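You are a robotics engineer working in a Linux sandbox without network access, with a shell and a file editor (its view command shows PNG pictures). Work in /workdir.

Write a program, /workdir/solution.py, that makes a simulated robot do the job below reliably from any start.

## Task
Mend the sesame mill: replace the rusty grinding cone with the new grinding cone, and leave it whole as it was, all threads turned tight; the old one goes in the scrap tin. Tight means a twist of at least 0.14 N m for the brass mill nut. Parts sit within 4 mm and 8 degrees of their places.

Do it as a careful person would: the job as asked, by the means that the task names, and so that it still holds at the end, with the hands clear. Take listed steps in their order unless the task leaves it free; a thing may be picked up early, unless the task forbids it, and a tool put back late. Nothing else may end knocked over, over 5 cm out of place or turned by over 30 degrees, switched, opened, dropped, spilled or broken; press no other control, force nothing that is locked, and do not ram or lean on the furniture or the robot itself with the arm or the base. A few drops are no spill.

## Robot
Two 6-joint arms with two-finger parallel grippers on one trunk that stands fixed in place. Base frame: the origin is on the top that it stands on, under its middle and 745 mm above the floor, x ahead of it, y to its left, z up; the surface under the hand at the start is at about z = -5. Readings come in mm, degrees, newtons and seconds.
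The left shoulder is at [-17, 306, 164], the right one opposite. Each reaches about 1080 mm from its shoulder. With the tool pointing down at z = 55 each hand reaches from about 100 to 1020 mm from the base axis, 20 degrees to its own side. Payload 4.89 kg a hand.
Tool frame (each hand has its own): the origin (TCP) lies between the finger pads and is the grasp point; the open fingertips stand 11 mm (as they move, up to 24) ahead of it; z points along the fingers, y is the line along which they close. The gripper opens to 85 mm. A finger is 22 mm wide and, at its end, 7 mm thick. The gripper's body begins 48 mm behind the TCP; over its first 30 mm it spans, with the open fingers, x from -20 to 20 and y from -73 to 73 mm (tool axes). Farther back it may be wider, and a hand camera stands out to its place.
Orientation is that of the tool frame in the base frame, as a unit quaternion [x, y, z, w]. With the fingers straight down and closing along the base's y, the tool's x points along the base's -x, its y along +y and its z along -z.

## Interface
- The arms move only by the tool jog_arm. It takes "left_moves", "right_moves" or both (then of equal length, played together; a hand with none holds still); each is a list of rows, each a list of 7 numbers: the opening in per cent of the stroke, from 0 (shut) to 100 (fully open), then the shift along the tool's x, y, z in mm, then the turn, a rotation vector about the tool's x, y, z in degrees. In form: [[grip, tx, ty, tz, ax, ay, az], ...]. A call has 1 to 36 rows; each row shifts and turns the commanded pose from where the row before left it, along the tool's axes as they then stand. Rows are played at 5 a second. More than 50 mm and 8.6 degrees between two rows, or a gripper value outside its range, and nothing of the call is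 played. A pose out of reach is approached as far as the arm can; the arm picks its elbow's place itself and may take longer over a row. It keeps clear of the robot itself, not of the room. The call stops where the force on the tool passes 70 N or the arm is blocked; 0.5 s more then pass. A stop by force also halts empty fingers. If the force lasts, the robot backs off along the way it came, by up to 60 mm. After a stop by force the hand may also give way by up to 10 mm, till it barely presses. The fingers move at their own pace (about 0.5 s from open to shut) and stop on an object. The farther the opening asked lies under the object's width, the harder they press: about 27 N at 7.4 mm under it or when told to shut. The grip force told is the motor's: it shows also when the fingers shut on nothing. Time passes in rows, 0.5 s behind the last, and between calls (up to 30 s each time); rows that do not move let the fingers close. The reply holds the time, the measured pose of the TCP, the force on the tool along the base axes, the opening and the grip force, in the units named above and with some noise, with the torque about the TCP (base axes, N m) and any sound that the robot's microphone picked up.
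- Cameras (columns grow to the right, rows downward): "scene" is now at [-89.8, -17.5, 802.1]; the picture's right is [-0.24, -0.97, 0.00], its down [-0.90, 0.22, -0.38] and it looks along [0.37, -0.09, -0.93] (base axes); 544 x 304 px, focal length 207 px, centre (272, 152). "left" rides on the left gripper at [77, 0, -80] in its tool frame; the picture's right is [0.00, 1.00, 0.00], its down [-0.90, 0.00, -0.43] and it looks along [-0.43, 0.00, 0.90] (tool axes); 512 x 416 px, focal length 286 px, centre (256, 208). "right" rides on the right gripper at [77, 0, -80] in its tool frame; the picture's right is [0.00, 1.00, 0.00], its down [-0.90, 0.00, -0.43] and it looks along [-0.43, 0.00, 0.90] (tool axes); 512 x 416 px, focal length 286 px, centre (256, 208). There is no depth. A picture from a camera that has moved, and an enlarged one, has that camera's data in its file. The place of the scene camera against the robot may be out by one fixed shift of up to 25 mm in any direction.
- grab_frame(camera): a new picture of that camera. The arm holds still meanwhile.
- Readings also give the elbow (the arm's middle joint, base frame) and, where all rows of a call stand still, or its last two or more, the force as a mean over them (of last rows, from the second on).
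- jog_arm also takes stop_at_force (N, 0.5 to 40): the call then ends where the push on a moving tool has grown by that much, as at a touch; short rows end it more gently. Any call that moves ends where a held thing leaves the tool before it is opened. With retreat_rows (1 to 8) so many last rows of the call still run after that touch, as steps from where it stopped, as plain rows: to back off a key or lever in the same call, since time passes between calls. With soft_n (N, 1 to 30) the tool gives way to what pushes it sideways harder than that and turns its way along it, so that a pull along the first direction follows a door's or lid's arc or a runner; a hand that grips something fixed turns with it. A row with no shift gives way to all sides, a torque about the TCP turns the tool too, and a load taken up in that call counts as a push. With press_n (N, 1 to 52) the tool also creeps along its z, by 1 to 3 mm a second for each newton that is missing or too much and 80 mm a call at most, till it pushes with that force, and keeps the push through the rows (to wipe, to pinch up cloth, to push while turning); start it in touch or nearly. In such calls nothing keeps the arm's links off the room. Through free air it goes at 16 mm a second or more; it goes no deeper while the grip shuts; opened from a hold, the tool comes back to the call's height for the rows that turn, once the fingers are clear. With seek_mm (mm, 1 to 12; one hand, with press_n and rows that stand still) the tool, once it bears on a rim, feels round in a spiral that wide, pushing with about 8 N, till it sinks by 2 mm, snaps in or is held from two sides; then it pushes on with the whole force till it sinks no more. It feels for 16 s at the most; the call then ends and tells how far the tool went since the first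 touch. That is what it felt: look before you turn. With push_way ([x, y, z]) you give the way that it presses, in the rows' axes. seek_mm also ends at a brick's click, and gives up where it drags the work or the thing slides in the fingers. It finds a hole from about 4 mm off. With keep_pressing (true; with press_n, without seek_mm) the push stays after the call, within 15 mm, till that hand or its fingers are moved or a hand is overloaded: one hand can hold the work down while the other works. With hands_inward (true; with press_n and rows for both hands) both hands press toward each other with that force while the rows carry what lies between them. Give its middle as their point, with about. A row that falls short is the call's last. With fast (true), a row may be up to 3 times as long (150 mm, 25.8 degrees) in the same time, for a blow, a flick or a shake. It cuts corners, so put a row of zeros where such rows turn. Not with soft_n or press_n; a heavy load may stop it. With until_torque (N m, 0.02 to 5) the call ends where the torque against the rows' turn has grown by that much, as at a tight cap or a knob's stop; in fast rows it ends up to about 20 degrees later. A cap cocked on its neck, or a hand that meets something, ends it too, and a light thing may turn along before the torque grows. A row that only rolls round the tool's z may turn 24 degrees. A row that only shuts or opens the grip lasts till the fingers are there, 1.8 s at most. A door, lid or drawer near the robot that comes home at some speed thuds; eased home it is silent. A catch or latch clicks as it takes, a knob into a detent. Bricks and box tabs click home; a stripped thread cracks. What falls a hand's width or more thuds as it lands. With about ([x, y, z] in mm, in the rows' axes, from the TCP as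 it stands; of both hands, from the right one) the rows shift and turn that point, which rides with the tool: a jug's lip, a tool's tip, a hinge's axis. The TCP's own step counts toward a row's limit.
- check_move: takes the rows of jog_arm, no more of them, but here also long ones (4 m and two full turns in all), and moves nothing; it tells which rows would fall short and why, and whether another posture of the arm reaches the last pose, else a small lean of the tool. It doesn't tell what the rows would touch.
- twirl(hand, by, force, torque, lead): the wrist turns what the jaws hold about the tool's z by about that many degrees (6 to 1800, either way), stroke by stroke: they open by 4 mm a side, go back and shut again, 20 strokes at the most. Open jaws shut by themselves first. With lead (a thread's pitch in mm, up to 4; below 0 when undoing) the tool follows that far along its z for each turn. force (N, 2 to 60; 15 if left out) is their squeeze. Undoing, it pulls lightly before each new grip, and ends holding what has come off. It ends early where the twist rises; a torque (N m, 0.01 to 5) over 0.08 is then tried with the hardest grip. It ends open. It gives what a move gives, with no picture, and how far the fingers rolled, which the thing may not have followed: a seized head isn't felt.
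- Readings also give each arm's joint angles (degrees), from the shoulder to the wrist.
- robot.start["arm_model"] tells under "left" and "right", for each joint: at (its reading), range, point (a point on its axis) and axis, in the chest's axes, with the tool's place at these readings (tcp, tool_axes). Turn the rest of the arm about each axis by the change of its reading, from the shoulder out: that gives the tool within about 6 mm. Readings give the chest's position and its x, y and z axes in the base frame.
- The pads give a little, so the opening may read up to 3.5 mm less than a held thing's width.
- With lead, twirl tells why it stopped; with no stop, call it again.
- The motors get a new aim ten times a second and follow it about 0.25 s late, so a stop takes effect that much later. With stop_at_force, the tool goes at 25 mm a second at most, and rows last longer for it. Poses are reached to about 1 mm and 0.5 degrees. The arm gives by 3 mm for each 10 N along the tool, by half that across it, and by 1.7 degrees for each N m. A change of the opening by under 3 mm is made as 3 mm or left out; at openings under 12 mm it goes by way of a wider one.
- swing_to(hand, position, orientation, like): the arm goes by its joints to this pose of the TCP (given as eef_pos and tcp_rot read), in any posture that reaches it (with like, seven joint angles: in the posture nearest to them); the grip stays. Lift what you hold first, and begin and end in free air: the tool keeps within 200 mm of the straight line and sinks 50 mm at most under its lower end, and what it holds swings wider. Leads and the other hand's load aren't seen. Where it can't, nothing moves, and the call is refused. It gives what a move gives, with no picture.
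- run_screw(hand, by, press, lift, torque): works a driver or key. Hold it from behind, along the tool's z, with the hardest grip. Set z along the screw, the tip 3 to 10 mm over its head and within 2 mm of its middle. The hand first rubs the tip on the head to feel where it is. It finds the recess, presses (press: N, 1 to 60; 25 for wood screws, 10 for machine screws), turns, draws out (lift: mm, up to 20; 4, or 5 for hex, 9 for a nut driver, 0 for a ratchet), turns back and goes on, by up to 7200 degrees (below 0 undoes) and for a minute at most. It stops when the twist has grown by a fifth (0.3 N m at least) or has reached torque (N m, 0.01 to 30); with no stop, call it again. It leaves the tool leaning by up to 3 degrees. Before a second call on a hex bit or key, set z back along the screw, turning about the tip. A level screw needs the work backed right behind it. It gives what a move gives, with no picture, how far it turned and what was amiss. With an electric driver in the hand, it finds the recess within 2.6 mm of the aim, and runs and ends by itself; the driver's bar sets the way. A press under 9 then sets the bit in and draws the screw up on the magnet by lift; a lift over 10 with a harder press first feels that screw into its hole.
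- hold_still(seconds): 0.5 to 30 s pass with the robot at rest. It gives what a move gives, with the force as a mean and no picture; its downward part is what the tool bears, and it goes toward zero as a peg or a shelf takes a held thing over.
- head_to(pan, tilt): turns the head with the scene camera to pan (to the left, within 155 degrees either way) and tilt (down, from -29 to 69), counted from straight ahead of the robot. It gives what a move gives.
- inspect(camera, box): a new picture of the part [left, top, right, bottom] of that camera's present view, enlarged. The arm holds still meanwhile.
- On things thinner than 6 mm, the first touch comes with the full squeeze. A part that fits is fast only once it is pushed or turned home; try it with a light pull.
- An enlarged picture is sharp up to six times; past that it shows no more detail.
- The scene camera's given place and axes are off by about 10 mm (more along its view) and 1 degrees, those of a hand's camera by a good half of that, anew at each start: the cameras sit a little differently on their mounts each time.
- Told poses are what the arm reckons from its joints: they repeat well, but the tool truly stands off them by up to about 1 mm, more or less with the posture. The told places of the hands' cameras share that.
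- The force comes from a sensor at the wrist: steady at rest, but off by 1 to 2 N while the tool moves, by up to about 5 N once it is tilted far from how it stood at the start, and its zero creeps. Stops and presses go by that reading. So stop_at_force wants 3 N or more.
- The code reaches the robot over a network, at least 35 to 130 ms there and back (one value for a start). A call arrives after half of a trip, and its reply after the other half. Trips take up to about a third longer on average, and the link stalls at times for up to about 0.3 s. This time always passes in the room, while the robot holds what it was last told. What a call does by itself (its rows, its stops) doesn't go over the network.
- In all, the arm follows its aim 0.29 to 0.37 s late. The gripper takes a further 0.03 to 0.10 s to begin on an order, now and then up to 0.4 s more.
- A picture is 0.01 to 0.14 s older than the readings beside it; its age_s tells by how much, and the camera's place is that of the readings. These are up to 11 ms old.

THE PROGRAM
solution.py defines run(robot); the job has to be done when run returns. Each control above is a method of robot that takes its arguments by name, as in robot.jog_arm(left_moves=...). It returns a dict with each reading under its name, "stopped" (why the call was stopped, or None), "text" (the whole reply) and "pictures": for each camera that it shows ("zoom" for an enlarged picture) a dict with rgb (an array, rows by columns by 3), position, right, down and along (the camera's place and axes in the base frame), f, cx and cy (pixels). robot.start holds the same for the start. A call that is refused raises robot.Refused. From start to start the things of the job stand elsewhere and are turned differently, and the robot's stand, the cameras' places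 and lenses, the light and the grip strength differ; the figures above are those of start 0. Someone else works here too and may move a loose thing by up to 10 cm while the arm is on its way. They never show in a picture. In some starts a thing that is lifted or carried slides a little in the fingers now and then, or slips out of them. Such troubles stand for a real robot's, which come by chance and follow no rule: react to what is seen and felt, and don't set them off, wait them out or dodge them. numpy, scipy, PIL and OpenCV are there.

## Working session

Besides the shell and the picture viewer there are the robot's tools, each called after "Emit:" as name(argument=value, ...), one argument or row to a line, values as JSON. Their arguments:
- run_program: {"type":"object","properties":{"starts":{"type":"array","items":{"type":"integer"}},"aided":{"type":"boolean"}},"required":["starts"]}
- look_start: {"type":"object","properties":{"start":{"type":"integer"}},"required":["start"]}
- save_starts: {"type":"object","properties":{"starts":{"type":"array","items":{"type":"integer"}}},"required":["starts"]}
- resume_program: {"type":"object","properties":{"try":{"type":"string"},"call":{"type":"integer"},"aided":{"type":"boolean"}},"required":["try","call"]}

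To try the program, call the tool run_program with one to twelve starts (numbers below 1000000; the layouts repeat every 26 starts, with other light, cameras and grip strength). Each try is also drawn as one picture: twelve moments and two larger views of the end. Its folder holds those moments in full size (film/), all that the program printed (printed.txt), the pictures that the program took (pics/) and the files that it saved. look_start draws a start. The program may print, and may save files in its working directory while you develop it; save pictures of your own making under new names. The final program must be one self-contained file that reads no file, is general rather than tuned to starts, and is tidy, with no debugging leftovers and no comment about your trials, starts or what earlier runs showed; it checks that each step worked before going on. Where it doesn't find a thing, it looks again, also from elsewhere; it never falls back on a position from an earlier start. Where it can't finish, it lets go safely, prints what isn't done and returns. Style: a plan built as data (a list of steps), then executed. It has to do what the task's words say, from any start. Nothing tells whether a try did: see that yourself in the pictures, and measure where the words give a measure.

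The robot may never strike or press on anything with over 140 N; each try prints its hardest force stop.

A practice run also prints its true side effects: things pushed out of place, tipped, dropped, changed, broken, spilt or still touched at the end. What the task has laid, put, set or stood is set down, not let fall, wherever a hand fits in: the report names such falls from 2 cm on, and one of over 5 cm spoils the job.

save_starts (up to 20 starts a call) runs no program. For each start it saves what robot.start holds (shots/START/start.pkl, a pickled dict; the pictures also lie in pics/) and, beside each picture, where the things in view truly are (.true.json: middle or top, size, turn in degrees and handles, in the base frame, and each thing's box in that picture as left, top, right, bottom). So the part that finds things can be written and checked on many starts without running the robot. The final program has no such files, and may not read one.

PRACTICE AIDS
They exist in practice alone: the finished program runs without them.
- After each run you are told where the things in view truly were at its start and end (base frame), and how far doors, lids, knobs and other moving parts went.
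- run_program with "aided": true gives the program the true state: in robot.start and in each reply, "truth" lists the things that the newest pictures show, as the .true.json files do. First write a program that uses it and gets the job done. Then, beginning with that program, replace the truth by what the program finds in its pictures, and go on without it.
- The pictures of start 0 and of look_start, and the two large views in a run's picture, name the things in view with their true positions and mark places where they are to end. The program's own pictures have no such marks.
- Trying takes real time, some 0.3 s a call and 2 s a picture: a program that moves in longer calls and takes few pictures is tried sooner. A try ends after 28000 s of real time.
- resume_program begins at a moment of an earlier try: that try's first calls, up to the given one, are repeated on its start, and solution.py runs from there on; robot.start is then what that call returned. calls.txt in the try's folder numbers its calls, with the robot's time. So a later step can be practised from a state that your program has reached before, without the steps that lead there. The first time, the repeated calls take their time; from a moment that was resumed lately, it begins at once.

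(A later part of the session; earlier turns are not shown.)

View /tmp/ov0.png

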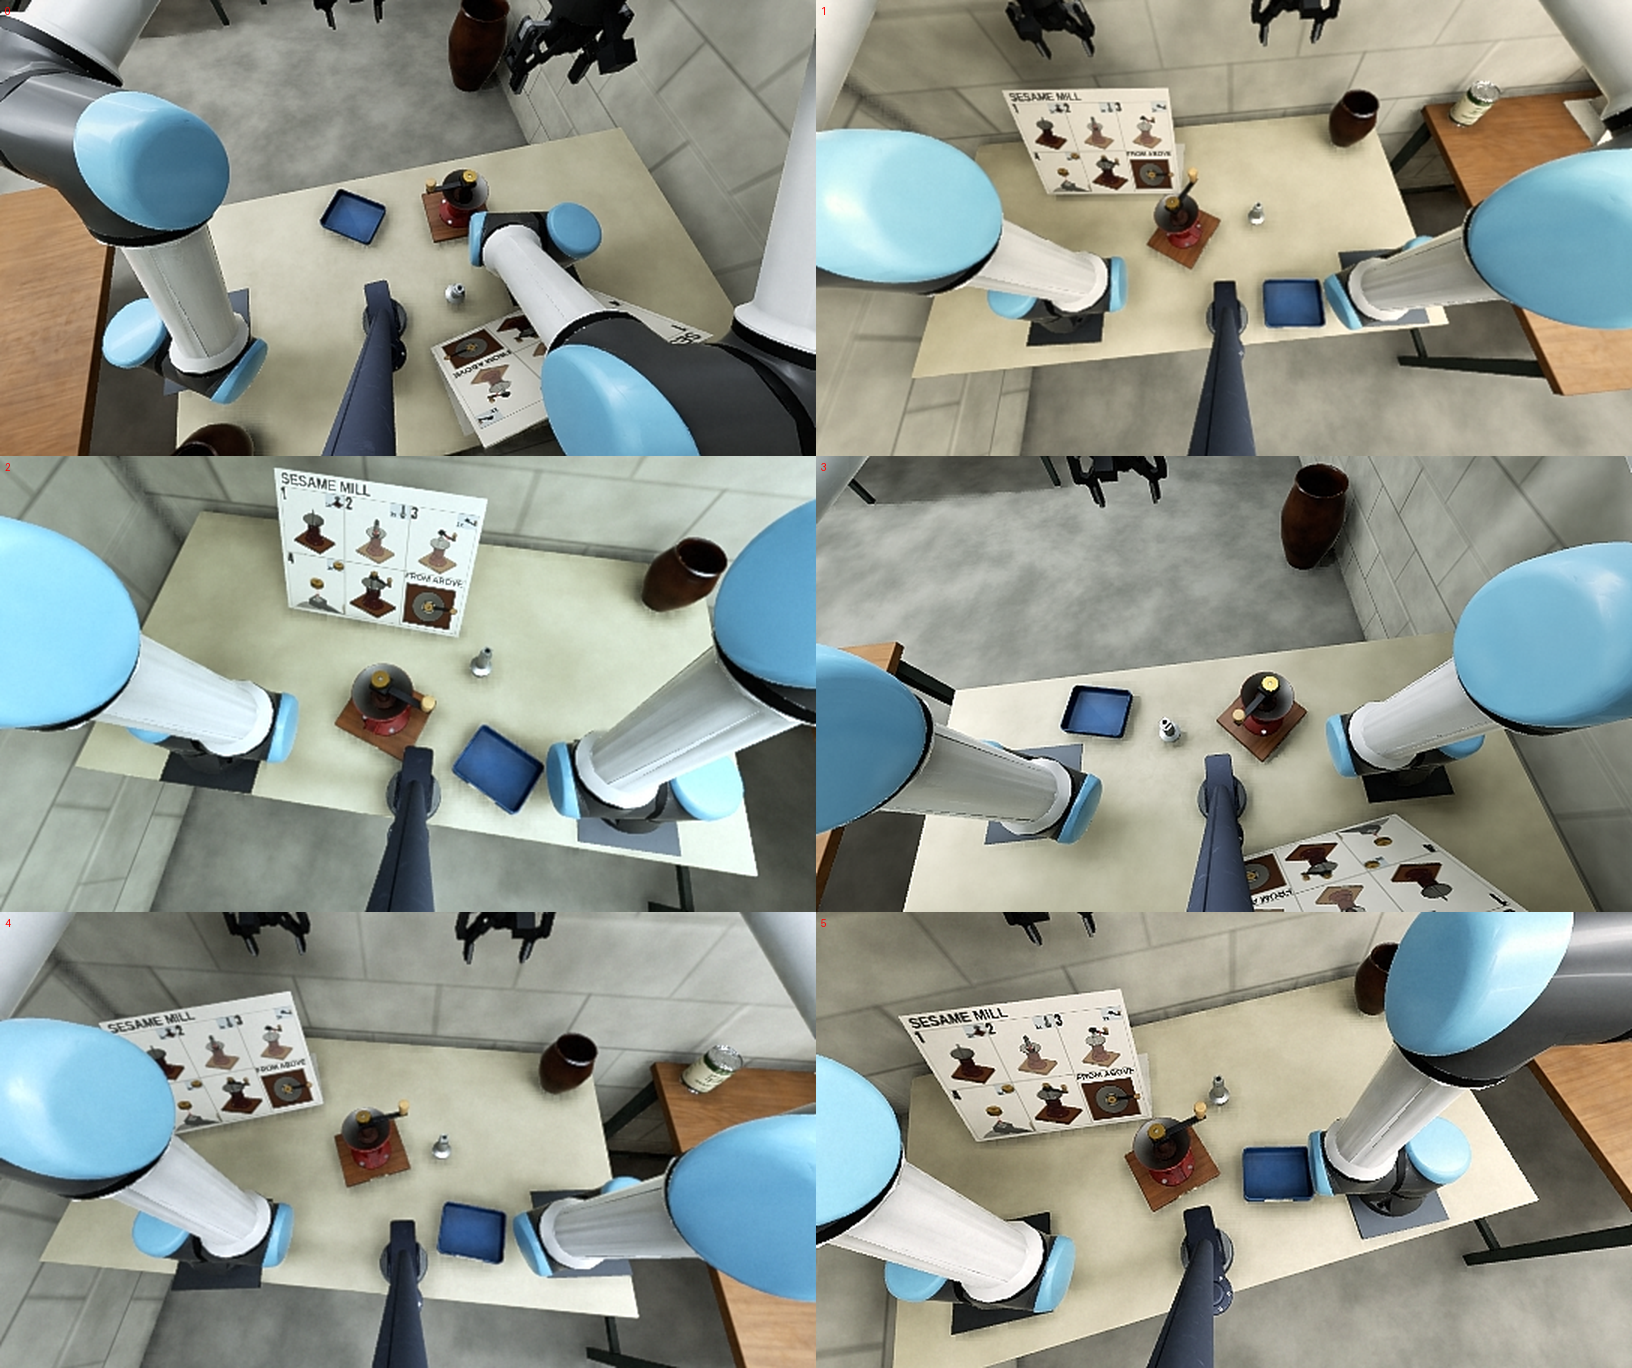

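View /tmp/ov12.png

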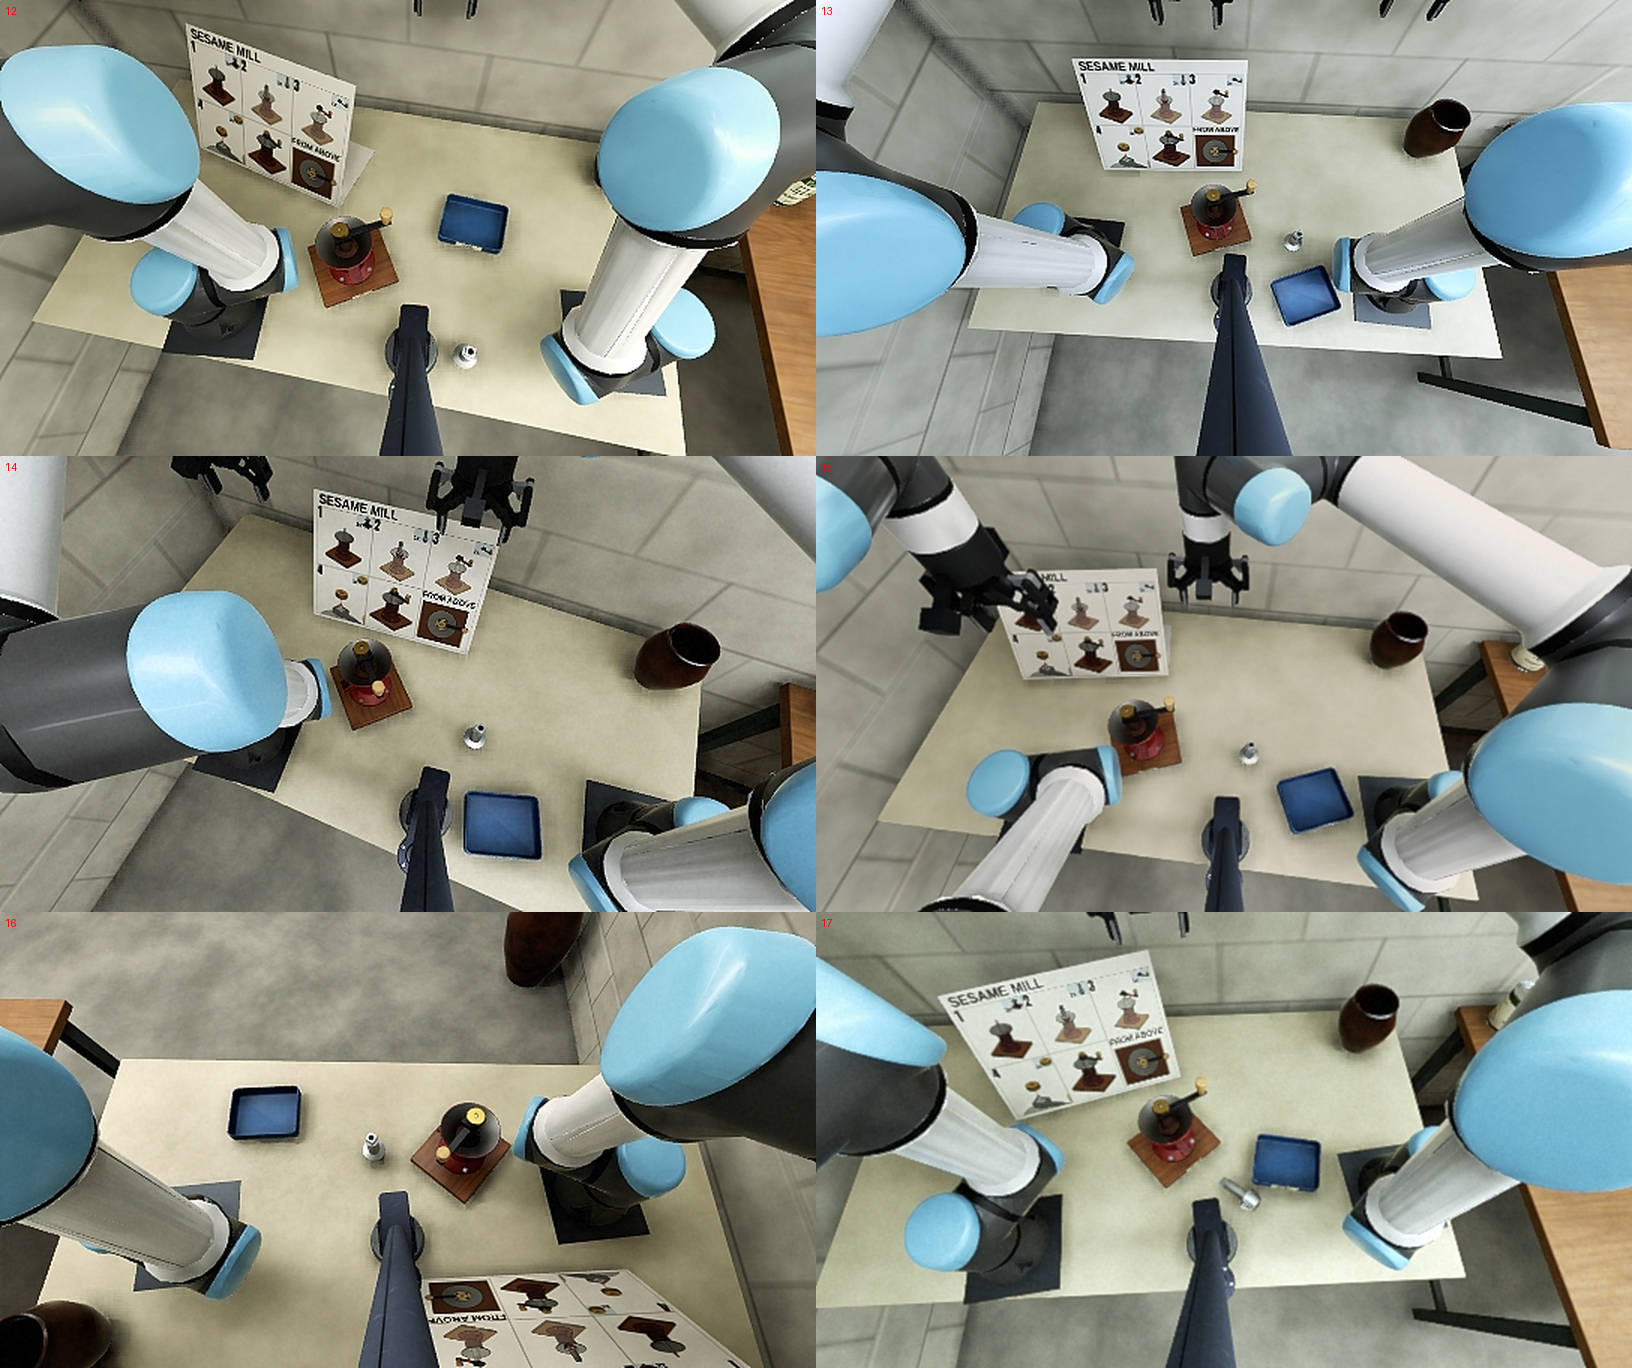

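Emit:
save_starts(
  starts=[43,69,95,121,26,38,52,64,29,42,48,39,46,33,40,41,147,173],
)

```text
shots/43: start.pkl, pics/000_scene.true.json, pics/000_right.true.json, pics/000_left.true.json
shots/69: start.pkl, pics/000_scene.true.json, pics/000_right.true.json, pics/000_left.true.json
shots/95: start.pkl, pics/000_scene.true.json, pics/000_right.true.json, pics/000_left.true.json
shots/121: start.pkl, pics/000_scene.true.json, pics/000_right.true.json, pics/000_left.true.json
shots/26: start.pkl, pics/000_scene.true.json, pics/000_right.true.json, pics/000_left.true.json
shots/38: start.pkl, pics/000_scene.true.json, pics/000_right.true.json, pics/000_left.true.json
shots/52: start.pkl, pics/000_scene.true.json, pics/000_right.true.json, pics/000_left.true.json
shots/64: start.pkl, pics/000_scene.true.json, pics/000_right.true.json, pics/000_left.true.json
shots/29: start.pkl, pics/000_scene.true.json, pics/000_right.true.json, pics/000_left.true.json
shots/42: start.pkl, pics/000_scene.true.json, pics/000_right.true.json, pics/000_left.true.json
shots/48: start.pkl, pics/000_scene.true.json, pics/000_right.true.json, pics/000_left.true.json
shots/39: start.pkl, pics/000_scene.true.json, pics/000_right.true.json, pics/000_left.true.json
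shots/46: start.pkl, pics/000_scene.true.json, pics/000_right.true.json, pics/000_left.true.json
shots/33: start.pkl, pics/000_scene.true.json, pics/000_right.true.json, pics/000_left.true.json
shots/40: start.pkl, pics/000_scene.true.json, pics/000_right.true.json, pics/000_left.true.json
shots/41: start.pkl, pics/000_scene.true.json, pics/000_right.true.json, pics/000_left.true.json
shots/147: start.pkl, pics/000_scene.true.json, pics/000_right.true.json, pics/000_left.true.json
shots/173: start.pkl, pics/000_scene.true.json, pics/000_right.true.json, pics/000_left.true.json
```

```bash
cd /workdir && cat > /tmp/ov2.py <<'E'
import pickle, json, numpy as np
for i in [17,43,69,95,121,147,173,0,26,52,12,38,64,3,29]:
    s=pickle.load(open(f'shots/{i}/start.pkl','rb'))
    t=json.load(open(f'shots/{i}/pics/000_scene.true.json'))
    print(i,'L',s['left_eef_pos'],'R',s['right_eef_pos'],'head',s['head pan, tilt'], s['pictures']['scene']['position'], s['pictures']['scene']['f'], s['pictures']['left']['f'], s['arm_model']['left']['point'][0])
    for th in t['things']:
        if 'nut' in th['name'] or 'rusty' in th['name']: continue
        print('    ',{k:v for k,v in th.items() if k!='box'})
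E
python3 /tmp/ov2.py | sed "s/'//g; s/\.0\b//g; s/name: //" | cut -c1-200
```

```text
17 L [414.5, 642.4, 400.5] R [387.8, 19.5, 439] head [-8.9, 67.6] [-88.1 -11.3 802.3] 235.1 286 [60, 420, 0]
     {sesame mill, centre: [243, 58, 92], size: [170, 150, 199], yaw: -56, tilt: 0, foot_top_z: [-7, 192]}
     {new grinding cone, centre: [99, -76, 12], size: [49, 49, 100], yaw: 113, tilt: 99, foot_top_z: [-28, 51]}
     {mill crank, centre: [262, 19, 181], size: [116, 32, 44], yaw: -66, tilt: 4, foot_top_z: [155, 207]}
     {scrap tin, top: [152, -196, -3], size: [144, 114], yaw: -107}
     {sesame mill leaflet, centre: [492, 246, 126], size: [420, 193, 265], yaw: -81, tilt: 0, foot_top_z: [-7, 258]}
43 L [418.4, 453.9, 457.3] R [385.7, 46.2, 350.4] head [-1.7, 69.3] [-90.8  -2.1 800. ] 227.8 286 [60, 420, 0]
     {sesame mill, centre: [197, 133, 94], size: [170, 150, 199], yaw: -41, tilt: 0, foot_top_z: [-5, 194]}
     {new grinding cone, centre: [90, -28, 14], size: [49, 49, 100], yaw: -87, tilt: 99, foot_top_z: [-26, 53]}
     {mill crank, centre: [237, 116, 183], size: [116, 32, 44], yaw: -24, tilt: 4, foot_top_z: [156, 209]}
     {scrap tin, top: [150, -190, -1], size: [144, 114], yaw: -107}
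     {sesame mill leaflet, centre: [450, 253, 127], size: [420, 193, 265], yaw: -94, tilt: 0, foot_top_z: [-5, 260]}
69 L [369.1, 547.8, 356.5] R [384, 59.1, 411.7] head [0.6, 58.9] [-71.5   0.9 814.5] 188.2 286 [60, 420, 0]
     {sesame mill, centre: [197, 113, 95], size: [170, 150, 199], yaw: -30, tilt: 0, foot_top_z: [-4, 195]}
     {new grinding cone, centre: [98, -64, 15], size: [49, 49, 100], yaw: 130, tilt: 99, foot_top_z: [-25, 54]}
     {mill crank, centre: [234, 90, 184], size: [116, 32, 44], yaw: -32, tilt: 4, foot_top_z: [158, 210]}
     {scrap tin, top: [150, -190, 0], size: [144, 114], yaw: -107}
     {sesame mill leaflet, centre: [456, 259, 128], size: [420, 193, 265], yaw: -95, tilt: 0, foot_top_z: [-4, 261]}
95 L [499.2, 169.5, 168] R [513.3, -281.7, 433.8] head [4.1, 66] [-84.5   5.5 804.3] 249.4 286 [60, 420, 0]
     {sesame mill, centre: [159, 195, 90], size: [170, 150, 199], yaw: -29, tilt: 0, foot_top_z: [-10, 189]}
     {new grinding cone, centre: [141, 77, 40], size: [49, 49, 100], yaw: -142, tilt: 0, foot_top_z: [-10, 90]}
     {mill crank, centre: [200, 177, 178], size: [116, 32, 44], yaw: -24, tilt: 4, foot_top_z: [152, 205]}
     {scrap tin, top: [150, -190, -6], size: [144, 114], yaw: -107}
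     {sesame mill leaflet, centre: [416, 266, 123], size: [420, 193, 265], yaw: -105, tilt: 0, foot_top_z: [-10, 256]}
     {shed crock, centre: [473, -462, 66], size: [140, 133, 152], yaw: -96, tilt: 0, foot_top_z: [-10, 142]}
121 L [394.4, 587.1, 445.7] R [384.2, 56.6, 411.1] head [9.3, 66.6] [-86.4  12.  803.5] 204.8 286 [60, 420, 0]
     {sesame mill, centre: [270, 96, 98], size: [170, 150, 199], yaw: -7, tilt: 0, foot_top_z: [-2, 197]}
     {new grinding cone, centre: [165, -84, 30], size: [49, 49, 100], yaw: -60, tilt: 71, foot_top_z: [-17, 77]}
     {mill crank, centre: [312, 82, 186], size: [116, 32, 44], yaw: -19, tilt: 4, foot_top_z: [160, 213]}
     {scrap tin, top: [150, -192, 2], size: [144, 114], yaw: -107}
     {sesame mill leaflet, centre: [485, 252, 131], size: [420, 193, 265], yaw: -88, tilt: 0, foot_top_z: [-2, 264]}
147 L [422.8, 647.4, 425.3] R [382.2, 67.9, 402.8] head [12.5, 67.8] [-89.5  15.6 801.9] 196.7 286 [60, 420, 0]
     {sesame mill, centre: [248, 49, 93], size: [170, 150, 199], yaw: -51, tilt: 0, foot_top_z: [-7, 192]}
     {new grinding cone, centre: [103, -73, 12], size: [49, 49, 100], yaw: -107, tilt: 99, foot_top_z: [-27, 52]}
     {mill crank, centre: [271, 12, 181], size: [116, 32, 44], yaw: -58, tilt: 4, foot_top_z: [156, 207]}
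     {scrap tin, top: [150, -190, -3], size: [144, 114], yaw: -107}
     {sesame mill leaflet, centre: [473, 253, 126], size: [420, 193, 265], yaw: -87, tilt: 0, foot_top_z: [-7, 259]}
173 L [376.5, 529.6, 357.1] R [469.2, 71, 410.2] head [9.4, 67.8] [-88.7  11.8 802. ] 196.5 286 [60, 420, 0]
     {sesame mill, centre: [197, 140, 90], size: [170, 150, 199], yaw: -26, tilt: 0, foot_top_z: [-9, 190]}
     {new grinding cone, centre: [138, 60, 41], size: [49, 49, 100], yaw: -151, tilt: 0, foot_top_z: [-9, 91]}
     {mill crank, centre: [239, 128, 179], size: [116, 32, 44], yaw: -15, tilt: 5, foot_top_z: [152, 205]}
     {scrap tin, top: [150, -190, -5], size: [144, 114], yaw: -107}
     {sesame mill leaflet, centre: [438, 261, 124], size: [420, 193, 265], yaw: -99, tilt: 0, foot_top_z: [-9, 256]}
0 L [556.2, -77.6, 368.4] R [224, -317.3, 459.2] head [-14, 67.8] [-89.8 -17.5 802.1] 206.6 286 [60, 420, 0]
     {sesame mill, centre: [238, -258, 95], size: [170, 150, 199], yaw: 89, tilt: 0, foot_top_z: [-5, 194]}
     {new grinding cone, centre: [17, -183, 45], size: [49, 49, 100], yaw: -70, tilt: 0, foot_top_z: [-5, 95]}
     {mill crank, centre: [240, -215, 183], size: [116, 32, 44], yaw: 89, tilt: 4, foot_top_z: [157, 210]}
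     {scrap tin, top: [290, 25, -1], size: [144, 114], yaw: 53}
26 L [461.8, 631.8, 438.9] R [387.1, 29.3, 331.9] head [74.7, 35.6] [-128.2  116.1  857.6] 238.2 286 [60, 420, 0]
     {sesame mill, centre: [168, 1456, 98], size: [170, 150, 199], yaw: -91, tilt: 0, foot_top_z: [-2, 197]}
     {new grinding cone, centre: [389, 1381, 48], size: [49, 49, 100], yaw: 110, tilt: 0, foot_top_z: [-2, 98]}
     {mill crank, centre: [167, 1413, 186], size: [116, 32, 44], yaw: -91, tilt: 4, foot_top_z: [160, 213]}
     {scrap tin, top: [117, 1172, 2], size: [144, 114], yaw: -127}
     {seeder cover, centre: [308, 85, 11], size: [176, 176, 26], yaw: -90, tilt: 0, foot_top_z: [-2, 24]}
     {bean seeder leaflet, centre: [561, -172, 131], size: [420, 193, 265], yaw: -90, tilt: 0, foot_top_z: [-2, 264]}
     {seeder drum, centre: [272, -170, 26], size: [224, 224, 55], yaw: -90, tilt: 0, foot_top_z: [-2, 53]}
     {shed crock, centre: [598, 828, 74], size: [140, 133, 152], yaw: -90, tilt: 0, foot_top_z: [-2, 150]}
52 L [381.2, -75.1, 446] R [238.9, -306.4, 401.1] head [-17, 63] [-82.2 -23.7 808.4] 198.1 286 [60, 420, 0]
     {sesame mill, centre: [238, -258, 93], size: [170, 150, 199], yaw: 89, tilt: 0, foot_top_z: [-7, 192]}
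     {new grinding cone, centre: [17, -183, 43], size: [49, 49, 100], yaw: -70, tilt: 0, foot_top_z: [-7, 93]}
     {mill crank, centre: [240, -215, 181], size: [116, 32, 44], yaw: 89, tilt: 4, foot_top_z: [154, 207]}
     {scrap tin, top: [290, 25, -3], size: [144, 114], yaw: 53}
12 L [512.4, 446.8, 430.4] R [560.5, -12.1, 362.4] head [4.4, 65.3] [-83.1   6.  805.2] 248.5 286 [60, 420, 0]
     {sesame mill, centre: [178, 148, 96], size: [170, 150, 199], yaw: -64, tilt: 0, foot_top_z: [-3, 196]}
     {new grinding cone, centre: [-2, -108, 47], size: [49, 49, 100], yaw: -102, tilt: 0, foot_top_z: [-3, 97]}
     {mill crank, centre: [197, 108, 185], size: [116, 32, 44], yaw: -64, tilt: 4, foot_top_z: [158, 211]}
     {scrap tin, top: [301, -125, 1], size: [144, 114], yaw: -100}
     {sesame mill leaflet, centre: [485, 365, 129], size: [420, 193, 265], yaw: -111, tilt: 0, foot_top_z: [-3, 262]}
38 L [475.8, 425.4, 381.5] R [473.1, -35.1, 435.9] head [20, 69.1] [-94.4  23.9 800.4] 249.2 286 [60, 420, 0]
     {sesame mill, centre: [178, 148, 92], size: [170, 150, 199], yaw: -64, tilt: 0, foot_top_z: [-8, 191]}
     {new grinding cone, centre: [-2, -108, 42], size: [49, 49, 100], yaw: -102, tilt: 0, foot_top_z: [-8, 92]}
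     {mill crank, centre: [197, 108, 180], size: [116, 32, 44], yaw: -64, tilt: 4, foot_top_z: [154, 207]}
     {scrap tin, top: [301, -125, -4], size: [144, 114], yaw: -100}
     {sesame mill leaflet, centre: [485, 366, 125], size: [420, 193, 265], yaw: -111, tilt: 0, foot_top_z: [-8, 258]}
64 L [439.5, 512.1, 391.3] R [560.2, -26.4, 371.7] head [8.8, 70.9] [-94.5  10.1 798.2] 210.3 286 [60, 420, 0]
     {sesame mill, centre: [178, 148, 93], size: [170, 150, 199], yaw: -64, tilt: 0, foot_top_z: [-7, 192]}
     {new grinding cone, centre: [-2, -108, 43], size: [49, 49, 100], yaw: -102, tilt: 0, foot_top_z: [-7, 93]}
     {mill crank, centre: [197, 108, 181], size: [116, 32, 44], yaw: -64, tilt: 4, foot_top_z: [155, 207]}
     {scrap tin, top: [301, -125, -3], size: [144, 114], yaw: -100}
     {sesame mill leaflet, centre: [485, 366, 126], size: [420, 193, 265], yaw: -111, tilt: 0, foot_top_z: [-7, 259]}
3 L [461.8, 109.8, 406.5] R [493.1, -267.1, 449.5] head [-6.4, 66.5] [-85.7  -8.3 803.7] 222.8 286 [60, 420, 0]
     {sesame mill, centre: [180, -116, 96], size: [170, 150, 199], yaw: 131, tilt: 0, foot_top_z: [-3, 196]}
     {new grinding cone, centre: [158, 108, 47], size: [49, 49, 100], yaw: -138, tilt: 0, foot_top_z: [-3, 97]}
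     {mill crank, centre: [152, -83, 185], size: [116, 32, 44], yaw: 131, tilt: 4, foot_top_z: [158, 211]}
     {scrap tin, top: [234, 286, 1], size: [144, 114], yaw: 78}
29 L [542.3, 142.5, 361.3] R [497.5, -259.3, 432.6] head [14.2, 70.8] [-95.6  16.3 798.4] 195.1 286 [60, 420, 0]
     {sesame mill, centre: [180, -116, 99], size: [170, 150, 199], yaw: 131, tilt: 0, foot_top_z: [0, 198]}
     {new grinding cone, centre: [158, 108, 50], size: [49, 49, 100], yaw: -138, tilt: 0, foot_top_z: [0, 100]}
     {mill crank, centre: [152, -83, 187], size: [116, 32, 44], yaw: 131, tilt: 4, foot_top_z: [161, 214]}
     {scrap tin, top: [234, 286, 4], size: [144, 114], yaw: 78}
```

```bash
cd /workdir && cat > /tmp/mont.py <<'E'
import pickle, json, sys
from PIL import Image, ImageDraw
ids=[int(a) for a in sys.argv[1:]]
W=Image.new('RGB',(816*2,456*((len(ids)+1)//2)))
for k,i in enumerate(ids):
    s=pickle.load(open(f'shots/{i}/start.pkl','rb'))
    im=Image.fromarray(s['pictures']['scene']['rgb']).resize((816,456),Image.LANCZOS)
    ImageDraw.Draw(im).text((5,5),str(i),fill=(255,0,0))
    W.paste(im,((k%2)*816,(k//2)*456))
W.save('/tmp/m.png')
E
python3 /tmp/mont.py 26 43 95 121
```

```text
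(no output)
```

View /tmp/m.png

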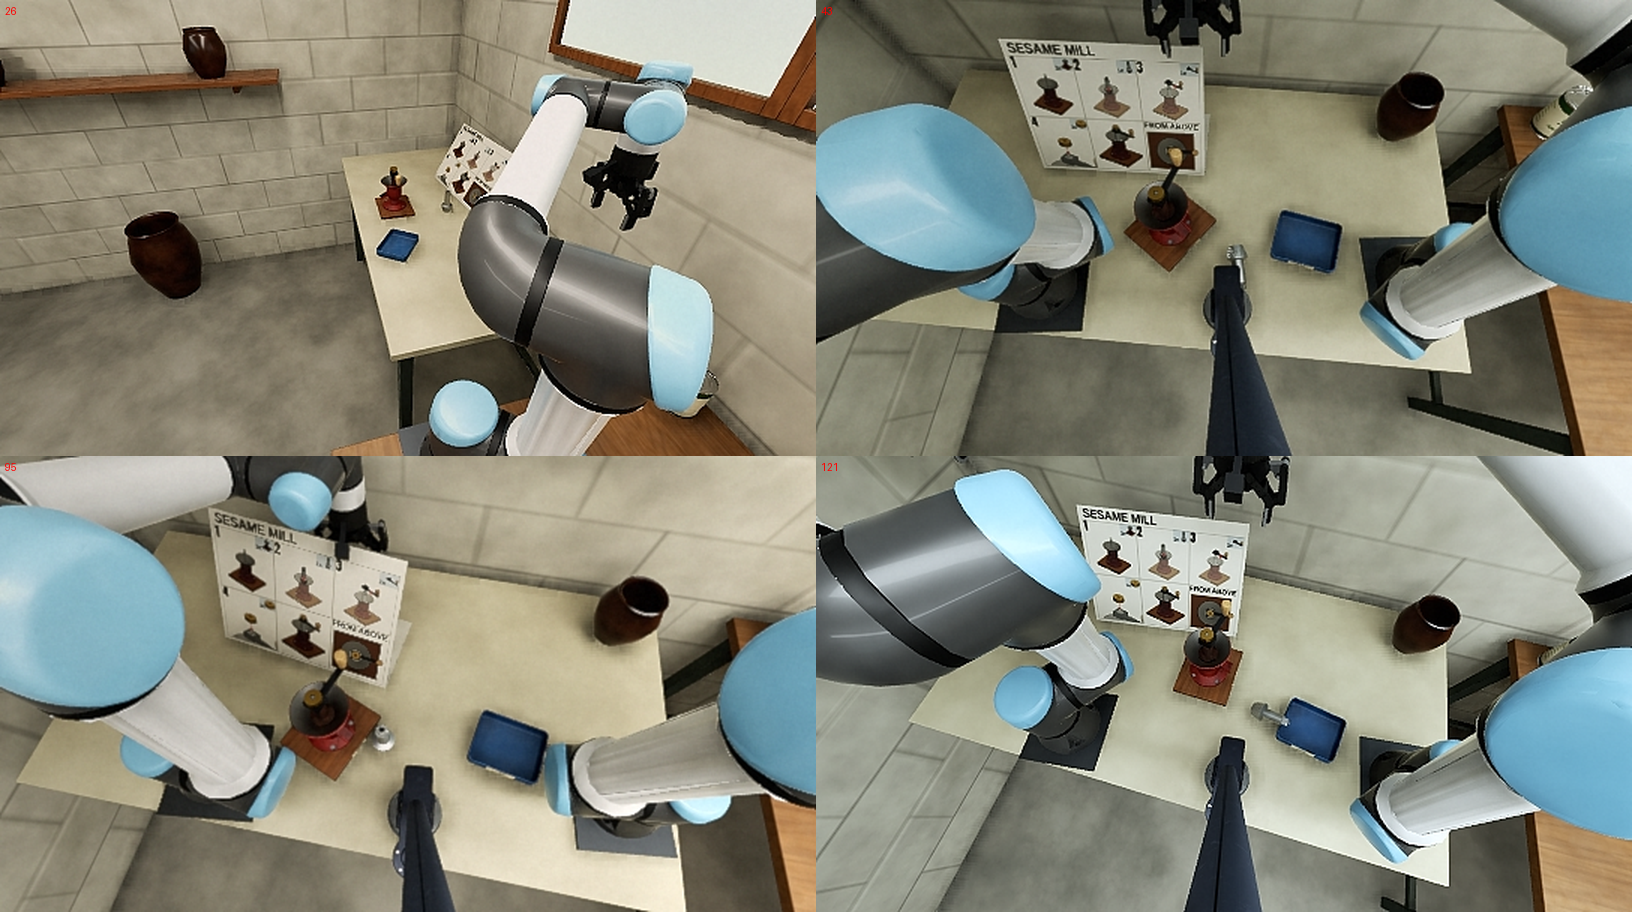

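```bash
mkdir -p /workdir/dev && cd /workdir && cat > dev/base.py <<'E'
import numpy as np, pickle, cv2
from scipy.spatial.transform import Rotation as Rot
from PIL import Image

def down(yaw, tilt=0.0):
    """tool down; yaw=0: tool x along -x"""
    return Rot.from_euler('z', yaw, degrees=True).as_matrix() @ np.diag([-1., 1, -1]) @ Rot.from_euler('y', tilt, degrees=True).as_matrix()

class B:
    def __init__(s, robot):
        s.r = robot; s.s = dict(robot.start); s.grip = {h: min(100, s.s[h+'_grip_width']/0.85) for h in ('left', 'right')}; s.n = 0
        s.truth = robot.start.get('truth')
    def up(s, r):
        s.s.update(r)
        if r.get('truth'): s.truth = r['truth']
        return r
    def pose(s, h):
        return np.array(s.s[h+'_eef_pos'], float), Rot.from_quat(s.s[h+'_tcp_rot']).as_matrix()
    def rows(s, h, way, step=40, ang=8, grip=None):
        p, R = s.pose(h); out = []
        g = s.grip[h] if grip is None else grip
        for q, Q in way:
            q = np.array(q, float); Q = R if Q is None else Q
            rv = Rot.from_matrix(R.T @ Q).as_rotvec(degrees=True)
            n = int(max(1, np.ceil(np.linalg.norm(q-p)/step), np.ceil(np.linalg.norm(rv)/ang)))
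            d = (q-p)/n; dR = Rot.from_rotvec(rv/n, degrees=True).as_matrix()
            for i in range(n):
                out.append([float(g)] + [float(v) for v in R.T@d] + [float(v) for v in rv/n]); R = R@dR
            p = q
        return out
    def go(s, h, q, Q=None, step=40, ang=8, grip=None, **k):
        if grip is not None: s.grip[h] = grip
        rows = s.rows(h, [(q, Q)], step, ang)
        for i in range(0, len(rows), 36):
            r = s.up(s.r.jog_arm(**{h+'_moves': rows[i:i+36]}, **k))
            if r['stopped']: break
        s.show(h, 'go %s' % np.round(q, 1), r)
        return r
    def setgrip(s, h, g):
        s.grip[h] = g
        r = s.up(s.r.jog_arm(**{h+'_moves': [[g, 0, 0, 0, 0, 0, 0]]*2}))
        s.show(h, 'grip', r); return r
    def show(s, h, tag, r):
        print(tag, 't', r['time'], r[h+'_eef_pos'], 'F', r[h+'_force'], 'M', r[h+'_moment'], 'w', r[h+'_grip_width'], r[h+'_finger_force'], 'J', r[h+'_joint angles'], 'STOP' if r['stopped'] else '', r['stopped'] or '', [l for l in r['text'].split('\n') if not l.startswith(('left_', 'right_', 'time', 'chest', 'head'))], list(r.get('pictures', {})))
    def keep(s, name, r, cam):
        p = r['pictures'][cam]
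        pickle.dump({'pic': p, 'state': {k: v for k, v in s.s.items() if k not in ('pictures',)}}, open(name+'.pkl', 'wb'))
        Image.fromarray(p['rgb']).save(name+'.png'); return p
    def grab(s, cam, name):
        return s.keep(name, s.up(s.r.grab_frame(camera=cam)), cam)
    def zoom(s, cam, box, name):
        return s.keep(name, s.up(s.r.inspect(camera=cam, box=[int(v) for v in box])), 'zoom')
    def thing(s, name):
        t = s.truth['things'] if isinstance(s.truth, dict) else s.truth
        return [x for x in t if x['name'] == name][0]
    def campose(s, h):
        p, R = s.pose(h)
        return dict(position=p+R@[77, 0, -80], right=R@[0, 1, 0], down=R@[-.903, 0, -.43], along=R@[-.43, 0, .903], f=286, cx=256, cy=208)
    def zoomat(s, cam, P, half, name):
        c = s.r.start['pictures']['scene'] if cam == 'scene' else s.campose(cam)
        u, v, z = proj(c, P); r = half*c['f']/z
        W, H = (544, 304) if cam == 'scene' else (512, 416)
        return s.zoom(cam, [max(0, u-r), max(0, v-r), min(W, u+r), min(H, v+r)], name)

def proj(c, P):
    d = np.array(P, float)-c['position']; z = d@c['along']
    return c['cx']+c['f']*(d@c['right'])/z, c['cy']+c['f']*(d@c['down'])/z, z
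E
cat > dev/e1.py <<'E'
def run(robot):
    b = B(robot)
    print(robot.start['truth'])
    T = {n: b.thing(n) for n in ('sesame mill', 'new grinding cone', 'sesame mill leaflet', 'brass mill nut', 'scrap tin')}
    p = b.zoomat('scene', T['sesame mill leaflet']['centre'], 260, 'leaf')
    print({k: (v if k != 'rgb' else v.shape) for k, v in p.items()})
    b.zoomat('scene', T['sesame mill']['centre'], 160, 'mill')
    b.zoomat('scene', T['new grinding cone']['centre'], 100, 'cone')
    p = b.zoom('scene', [0, 0, 544, 304], 'whole')
    print({k: (v if k != 'rgb' else v.shape) for k, v in p.items()})
    L = np.array(T['sesame mill leaflet']['centre'])
    b.go('left', [L[0]-170, L[1], 330], down(0, -25))
    b.grab('left', 'leafh')
    p = b.zoom('left', [60, 0, 460, 325], 'leafz')
    print({k: (v if k != 'rgb' else v.shape) for k, v in p.items()})
    b.go('left', [450, 420, 450], down(0))
    c = np.array(T['new grinding cone']['centre'])
    b.go('right', [c[0], c[1], 300], down(90))
    b.go('right', [c[0], c[1], 150], down(90))
    b.grab('right', 'cone1'); b.zoomat('right', c, 70, 'cone1z')
    b.go('right', [c[0], c[1]-80, 120], down(90, -35))
    b.grab('right', 'cone2'); b.zoomat('right', c, 70, 'cone2z')
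    b.go('right', [c[0], c[1]-80, 300], down(90, -35))
    n = np.array(T['brass mill nut']['centre'])
    b.go('right', [n[0]+100, n[1]-100, 240], down(135, -35))
    b.grab('right', 'mill2'); b.zoomat('right', n-[0, 0, 30], 110, 'mill2z')
    b.go('right', [n[0]+100, n[1]-100, 280], down(135))
    b.go('right', [n[0], n[1], 270], down(135))
    b.grab('right', 'mill1'); b.zoomat('right', n, 110, 'mill1z')
E
cat dev/base.py dev/e1.py > solution.py
```

```text
(no output)
```

Emit:
run_program(
  starts=[2],
  aided=true,
)

```text
start 2: the program ran to its end; ended at 20 s after 23 calls; force stops 0; side effects: none; picture: runs/005_start2/film.png
truly, at the start (base frame, mm): sesame mill middle [159.0, 80.0, 96.0], turned -110.0 degrees; new grinding cone middle [292.0, -113.0, 47.0], turned 59.0 degrees; mill crank middle [144.0, 39.0, 184.0], turned -110.0 degrees; brass mill nut middle [159.0, 80.0, 189.0], turned -110.0 degrees; rusty grinding cone middle [159.0, 80.0, 130.0], turned -110.0 degrees; scrap tin top [73.0, -162.0, 1.0], turned -119.0 degrees; sesame mill leaflet middle [480.0, 145.0, 129.0], turned -94.0 degrees; shed crock middle [554.0, -545.0, 73.0], turned -91.0 degrees
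truly, at the end (base frame, mm): sesame mill middle [159.0, 80.0, 96.0], turned -110.0 degrees; new grinding cone middle [292.0, -113.0, 47.0], turned 59.0 degrees; mill crank middle [144.0, 39.0, 184.0], turned -110.0 degrees; brass mill nut middle [159.0, 80.0, 189.0], turned -110.0 degrees; rusty grinding cone middle [159.0, 80.0, 130.0], turned -110.0 degrees; scrap tin top [73.0, -162.0, 1.0], turned -119.0 degrees; scrap tin middle [73.0, -162.0, 12.0], turned -119.0 degrees; sesame mill leaflet middle [480.0, 145.0, 129.0], turned -94.0 degrees
,   9.8, 802.8]), 'right': array([ 0.1329, -0.9911,  0.    ]), 'down': array([-0.9135, -0.1225, -0.388 ]), 'along': array([ 0.3845,  0.0516, -0.9217]), 'f': 246.5, 'cx': 272.0, 'cy': 152.0, 'age_s': 0.051, 'rgb': (304, 544, 3)}
go [310. 145. 330.] t 2.8 [309.5, 144.4, 329.8] F [-0.3, 0.2, -0.2] M [-0.02, -0.04, 0.0] w 85.1 0.0 J [36.4, -28.6, 0.0, 122.0, 114.1, 104.5, 33.8]   ["left joints allow a turn about the tool's z of: [200.0, -140.0]"] []
{'position': array([206. , 146.1, 370.1]), 'right': array([ 0.0032,  1.    , -0.0032]), 'down': array([6.353e-01, 4.000e-04, 7.722e-01]), 'along': array([ 0.7722, -0.0044, -0.6353]), 'f': 366.1, 'cx': 250.9, 'cy': 266.2, 'age_s': 0.043, 'rgb': (416, 512, 3)}
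go [450 420 450] t 5.7 [450.6, 420.2, 450.1] F [0.0, -0.4, -0.1] M [0.03, -0.02, 0.03] w 85.1 0.0 J [-20.1, -14.6, 0.0, 87.2, 72.6, 90.1, -20.2]   ["left joints allow a turn about the tool's z of: [150.0, -190.0]"] []
go [ 292. -113.  300.] t 8.8 [291.8, -112.8, 299.5] F [0.0, 0.5, 0.0] M [-0.08, 0.0, -0.01] w 85.1 0.1 J [32.5, -18.0, 0.0, 112.0, 94.2, 89.9, -57.3]   ["right joints allow a turn about the tool's z of: [230.0, -110.0]"] []
go [ 292. -113.  150.] t 10.3 [291.8, -114.1, 149.7] F [-0.2, -0.4, -0.1] M [0.04, 0.0, 0.0] w 85.1 0.1 J [32.7, -11.1, 0.0, 129.9, 118.5, 90.3, -57.6]   ["right joints allow a turn about the tool's z of: [230.0, -110.0]"] []
go [ 292. -193.  120.] t 12.3 [292.1, -192.7, 119.9] F [-0.4, -0.1, -0.4] M [0.0, -0.04, -0.02] w 85.1 0.1 J [-12.0, -34.1, 0.0, 152.2, 110.3, 55.6, -104.0]   ["right joints allow a turn about the tool's z of: [280.0, -70.0]"] []
go [ 292. -193.  300.] t 14.4 [291.7, -193.4, 299.0] F [-0.7, 0.0, -0.6] M [0.01, -0.07, -0.07] w 85.1 0.0 J [-12.0, -41.4, 0.0, 127.1, 77.2, 55.9, -104.8]   ["right joints allow a turn about the tool's z of: [280.0, -70.0]"] []
go [259. -20. 240.] t 16.3 [258.8, -19.5, 240.8] F [-0.6, -0.6, -0.5] M [0.04, -0.06, -0.04] w 85.1 0.0 J [27.2, -9.0, 0.0, 117.2, 95.8, 57.0, -111.9]   ["right joints allow a turn about the tool's z of: [280.0, -60.0]"] []
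go [259. -20. 280.] t 18.4 [259.1, -20.4, 280.3] F [-0.2, 0.2, 0.2] M [-0.03, -0.04, 0.0] w 85.1 0.1 J [46.0, -8.4, 0.0, 107.6, 99.4, 89.9, -88.7]   ["right joints allow a turn about the tool's z of: [260.0, -80.0]"] []
go [159.  80. 270.] t 19.9 [158.4, 79.3, 269.6] F [-0.2, -0.1, 0.3] M [0.01, -0.04, 0.0] w 85.1 0.0 J [63.6, 0.8, 0.0, 100.6, 101.6, 90.1, -71.1]   ["right joints allow a turn about the tool's z of: [240.0, -100.0]"] []
```

```bash
cd /workdir/runs/005_start2 && ls . pics film; head -c 2500 printed.txt; cat calls.txt | cut -c1-150; cat > /tmp/mm.py <<'E'
import sys
from PIL import Image, ImageDraw
n=int(sys.argv[1]); fs=sys.argv[2:]
ims=[Image.open(f).convert('RGB') for f in fs]
w=max(i.width for i in ims); h=max(i.height for i in ims)
W=Image.new('RGB',(w*n,h*((len(fs)+n-1)//n)))
for k,im in enumerate(ims):
    ImageDraw.Draw(im).text((5,5),fs[k][-40:],fill=(255,0,0))
    W.paste(im,((k%n)*w,(k//n)*h))
W.save('/tmp/m.png')
E
python3 /tmp/mm.py 3 leaf.png leafz.png mill.png cone1z.png cone2z.png cone.png mill2z.png mill1z.png mill1.png
```

```text
.:
calls.txt
cone.pkl
cone.png
cone1.pkl
cone1.png
cone1z.pkl
cone1z.png
cone2.pkl
cone2.png
cone2z.pkl
cone2z.png
film
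film.png
leaf.pkl
leaf.png
leafh.pkl
leafh.png
leafz.pkl
leafz.png
mill.pkl
mill.png
mill1.pkl
mill1.png
mill1z.pkl
mill1z.png
mill2.pkl
mill2.png
mill2z.pkl
mill2z.png
pics
printed.txt
solution.py
whole.pkl
whole.png

film:
00_0s.png
01_0s.png
02_6s.png
03_6s.png
04_6s.png
05_12s.png
06_12s.png
07_18s.png
08_18s.png
09_18s.png
10_20s.png
11_20s.png

pics:
000_left.json
000_left.png
000_right.json
000_right.png
000_scene.json
000_scene.png
001_zoom.json
001_zoom.png
002_zoom.json
002_zoom.png
003_zoom.json
003_zoom.png
004_zoom.json
004_zoom.png
006_left.json
006_left.png
007_zoom.json
007_zoom.png
012_right.json
012_right.png
013_zoom.json
013_zoom.png
016_right.json
016_right.png
017_zoom.json
017_zoom.png
020_right.json
020_right.png
021_zoom.json
021_zoom.png
025_right.json
025_right.png
026_zoom.json
026_zoom.png
[{'name': 'sesame mill', 'centre': [159.0, 80.0, 96.0], 'size': [170.0, 150.0, 199.0], 'yaw': -110.0, 'tilt': 0, 'foot_top_z': [-3.0, 195.0]}, {'name': 'new grinding cone', 'centre': [292.0, -113.0, 47.0], 'size': [49.0, 49.0, 100.0], 'yaw': 59.0, 'tilt': 0, 'foot_top_z': [-3.0, 97.0]}, {'name': 'mill crank', 'centre': [144.0, 39.0, 184.0], 'size': [116.0, 32.0, 44.0], 'yaw': -110.0, 'tilt': 4, 'foot_top_z': [158.0, 211.0]}, {'name': 'brass mill nut', 'centre': [159.0, 80.0, 189.0], 'size': [30.0, 30.0, 16.0], 'yaw': -110.0, 'tilt': 0, 'foot_top_z': [181.0, 197.0]}, {'name': 'rusty grinding cone', 'centre': [159.0, 80.0, 130.0], 'size': [49.0, 49.0, 100.0], 'yaw': -110.0, 'tilt': 0, 'foot_top_z': [80.0, 180.0]}, {'name': 'scrap tin', 'top': [73.0, -162.0, 1.0], 'size': [144.0, 114.0], 'yaw': -119.0}, {'name': 'sesame mill leaflet', 'centre': [480.0, 145.0, 129.0], 'size': [420.0, 193.0, 265.0], 'yaw': -94.0, 'tilt': 0, 'foot_top_z': [-3.0, 262.0]}, {'name':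 'shed crock', 'centre': [554.0, -545.0, 73.0], 'size': [140.0, 133.0, 152.0], 'yaw': -91.0, 'tilt': 0, 'foot_top_z': [-3.0, 148.0]}]
{'position': array([-87.1,   9.8, 802.8]), 'right': array([ 0.1329, -0.9911,  0.    ]), 'down': array([-0.9135, -0.1225, -0.388 ]), 'along': array([ 0.3845,  0.0515, -0.9217]), 'f': 506.3, 'cx': 307.9, 'cy': 312.2, 'age_s': 0.036, 'rgb': (304, 544, 3)}
{'position': array([-87.1,   9.8, 802.8]), 'right': array([ 0.1329, -0.9911,  0.    ]), 'down': array([-0.9135, -0.1225, -0.388 ]), 'along': array([ 0.3845,  0.0516, -0.9217]), 'f': 246.5, 'cx': 272.0, 'cy': 152.0, 'age_s': 0.051, 'rgb': (304, 544, 3)}
go [310. 145. 330.] t 2.8 [309.5, 144.4, 329.8] F [-0.3, 0.2, -0.2] M [-0.02, -0.04, 0.0] w 85.1 0.0 J [36.4, -28.6, 0.0, 122.0, 114.1, 104.5, 33.8]   ["left joints allow a turn about the tool's z of: [200.0, -140.0]"] []
{'position': array([206. , 146.1, 370.1]), 'right': array([ 0.0032,  1.    , -0.0032]), 'down': array([6.353e-01, 4.000e-04, 7.722e-01]), 'along': array([ 0.7722, -0.0044, -0.6353]), 'f': 366.1, 'cx': 250.9, 'cy': 266.2, 'age_s': 0.043, 'rgb': (416, 512, 3)}
go [450 420 450] t 5.7 [450.6, 420.2, 450.1] F [0.0, -0.4, -0.1] M [0.03, -0.02, 0.03] w 85.1 0.0 J [-20.1, -14.6, 0.0, 87.2, 72.6, 90.1, -20.2]   ["left joints allow a turn about the tool's z of: [150.0, -190.0]"] []
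go [ 292. -113.  300.] t 8.8 [291.8, -112.8, 299.5] F [0.0, 0.5, 0.0] M [-0.08, 0.0, -0.01] w 85.1 0.1 J [32.5, -18.0, 0.0, 112.0, 94.2, 89.9, -57.3]   ["right joints allow a turn about the 1 0.1 s inspect
2 0.2 s inspect
3 0.4 s inspect
4 0.5 s inspect
5 2.8 s jog_arm
6 2.9 s grab_frame
7 3.1 s inspect
8 5.7 s jog_arm
9 8.8 s jog_arm
10 10.3 s jog_arm
11 10.4 s grab_frame
12 10.5 s inspect
13 12.3 s jog_arm
14 12.4 s grab_frame
15 12.6 s inspect
16 14.4 s jog_arm
17 16.3 s jog_arm
18 16.4 s grab_frame
19 16.6 s inspect
20 18.4 s jog_arm
21 19.9 s jog_arm
22 19.9 s grab_frame
23 20.1 s inspect
```

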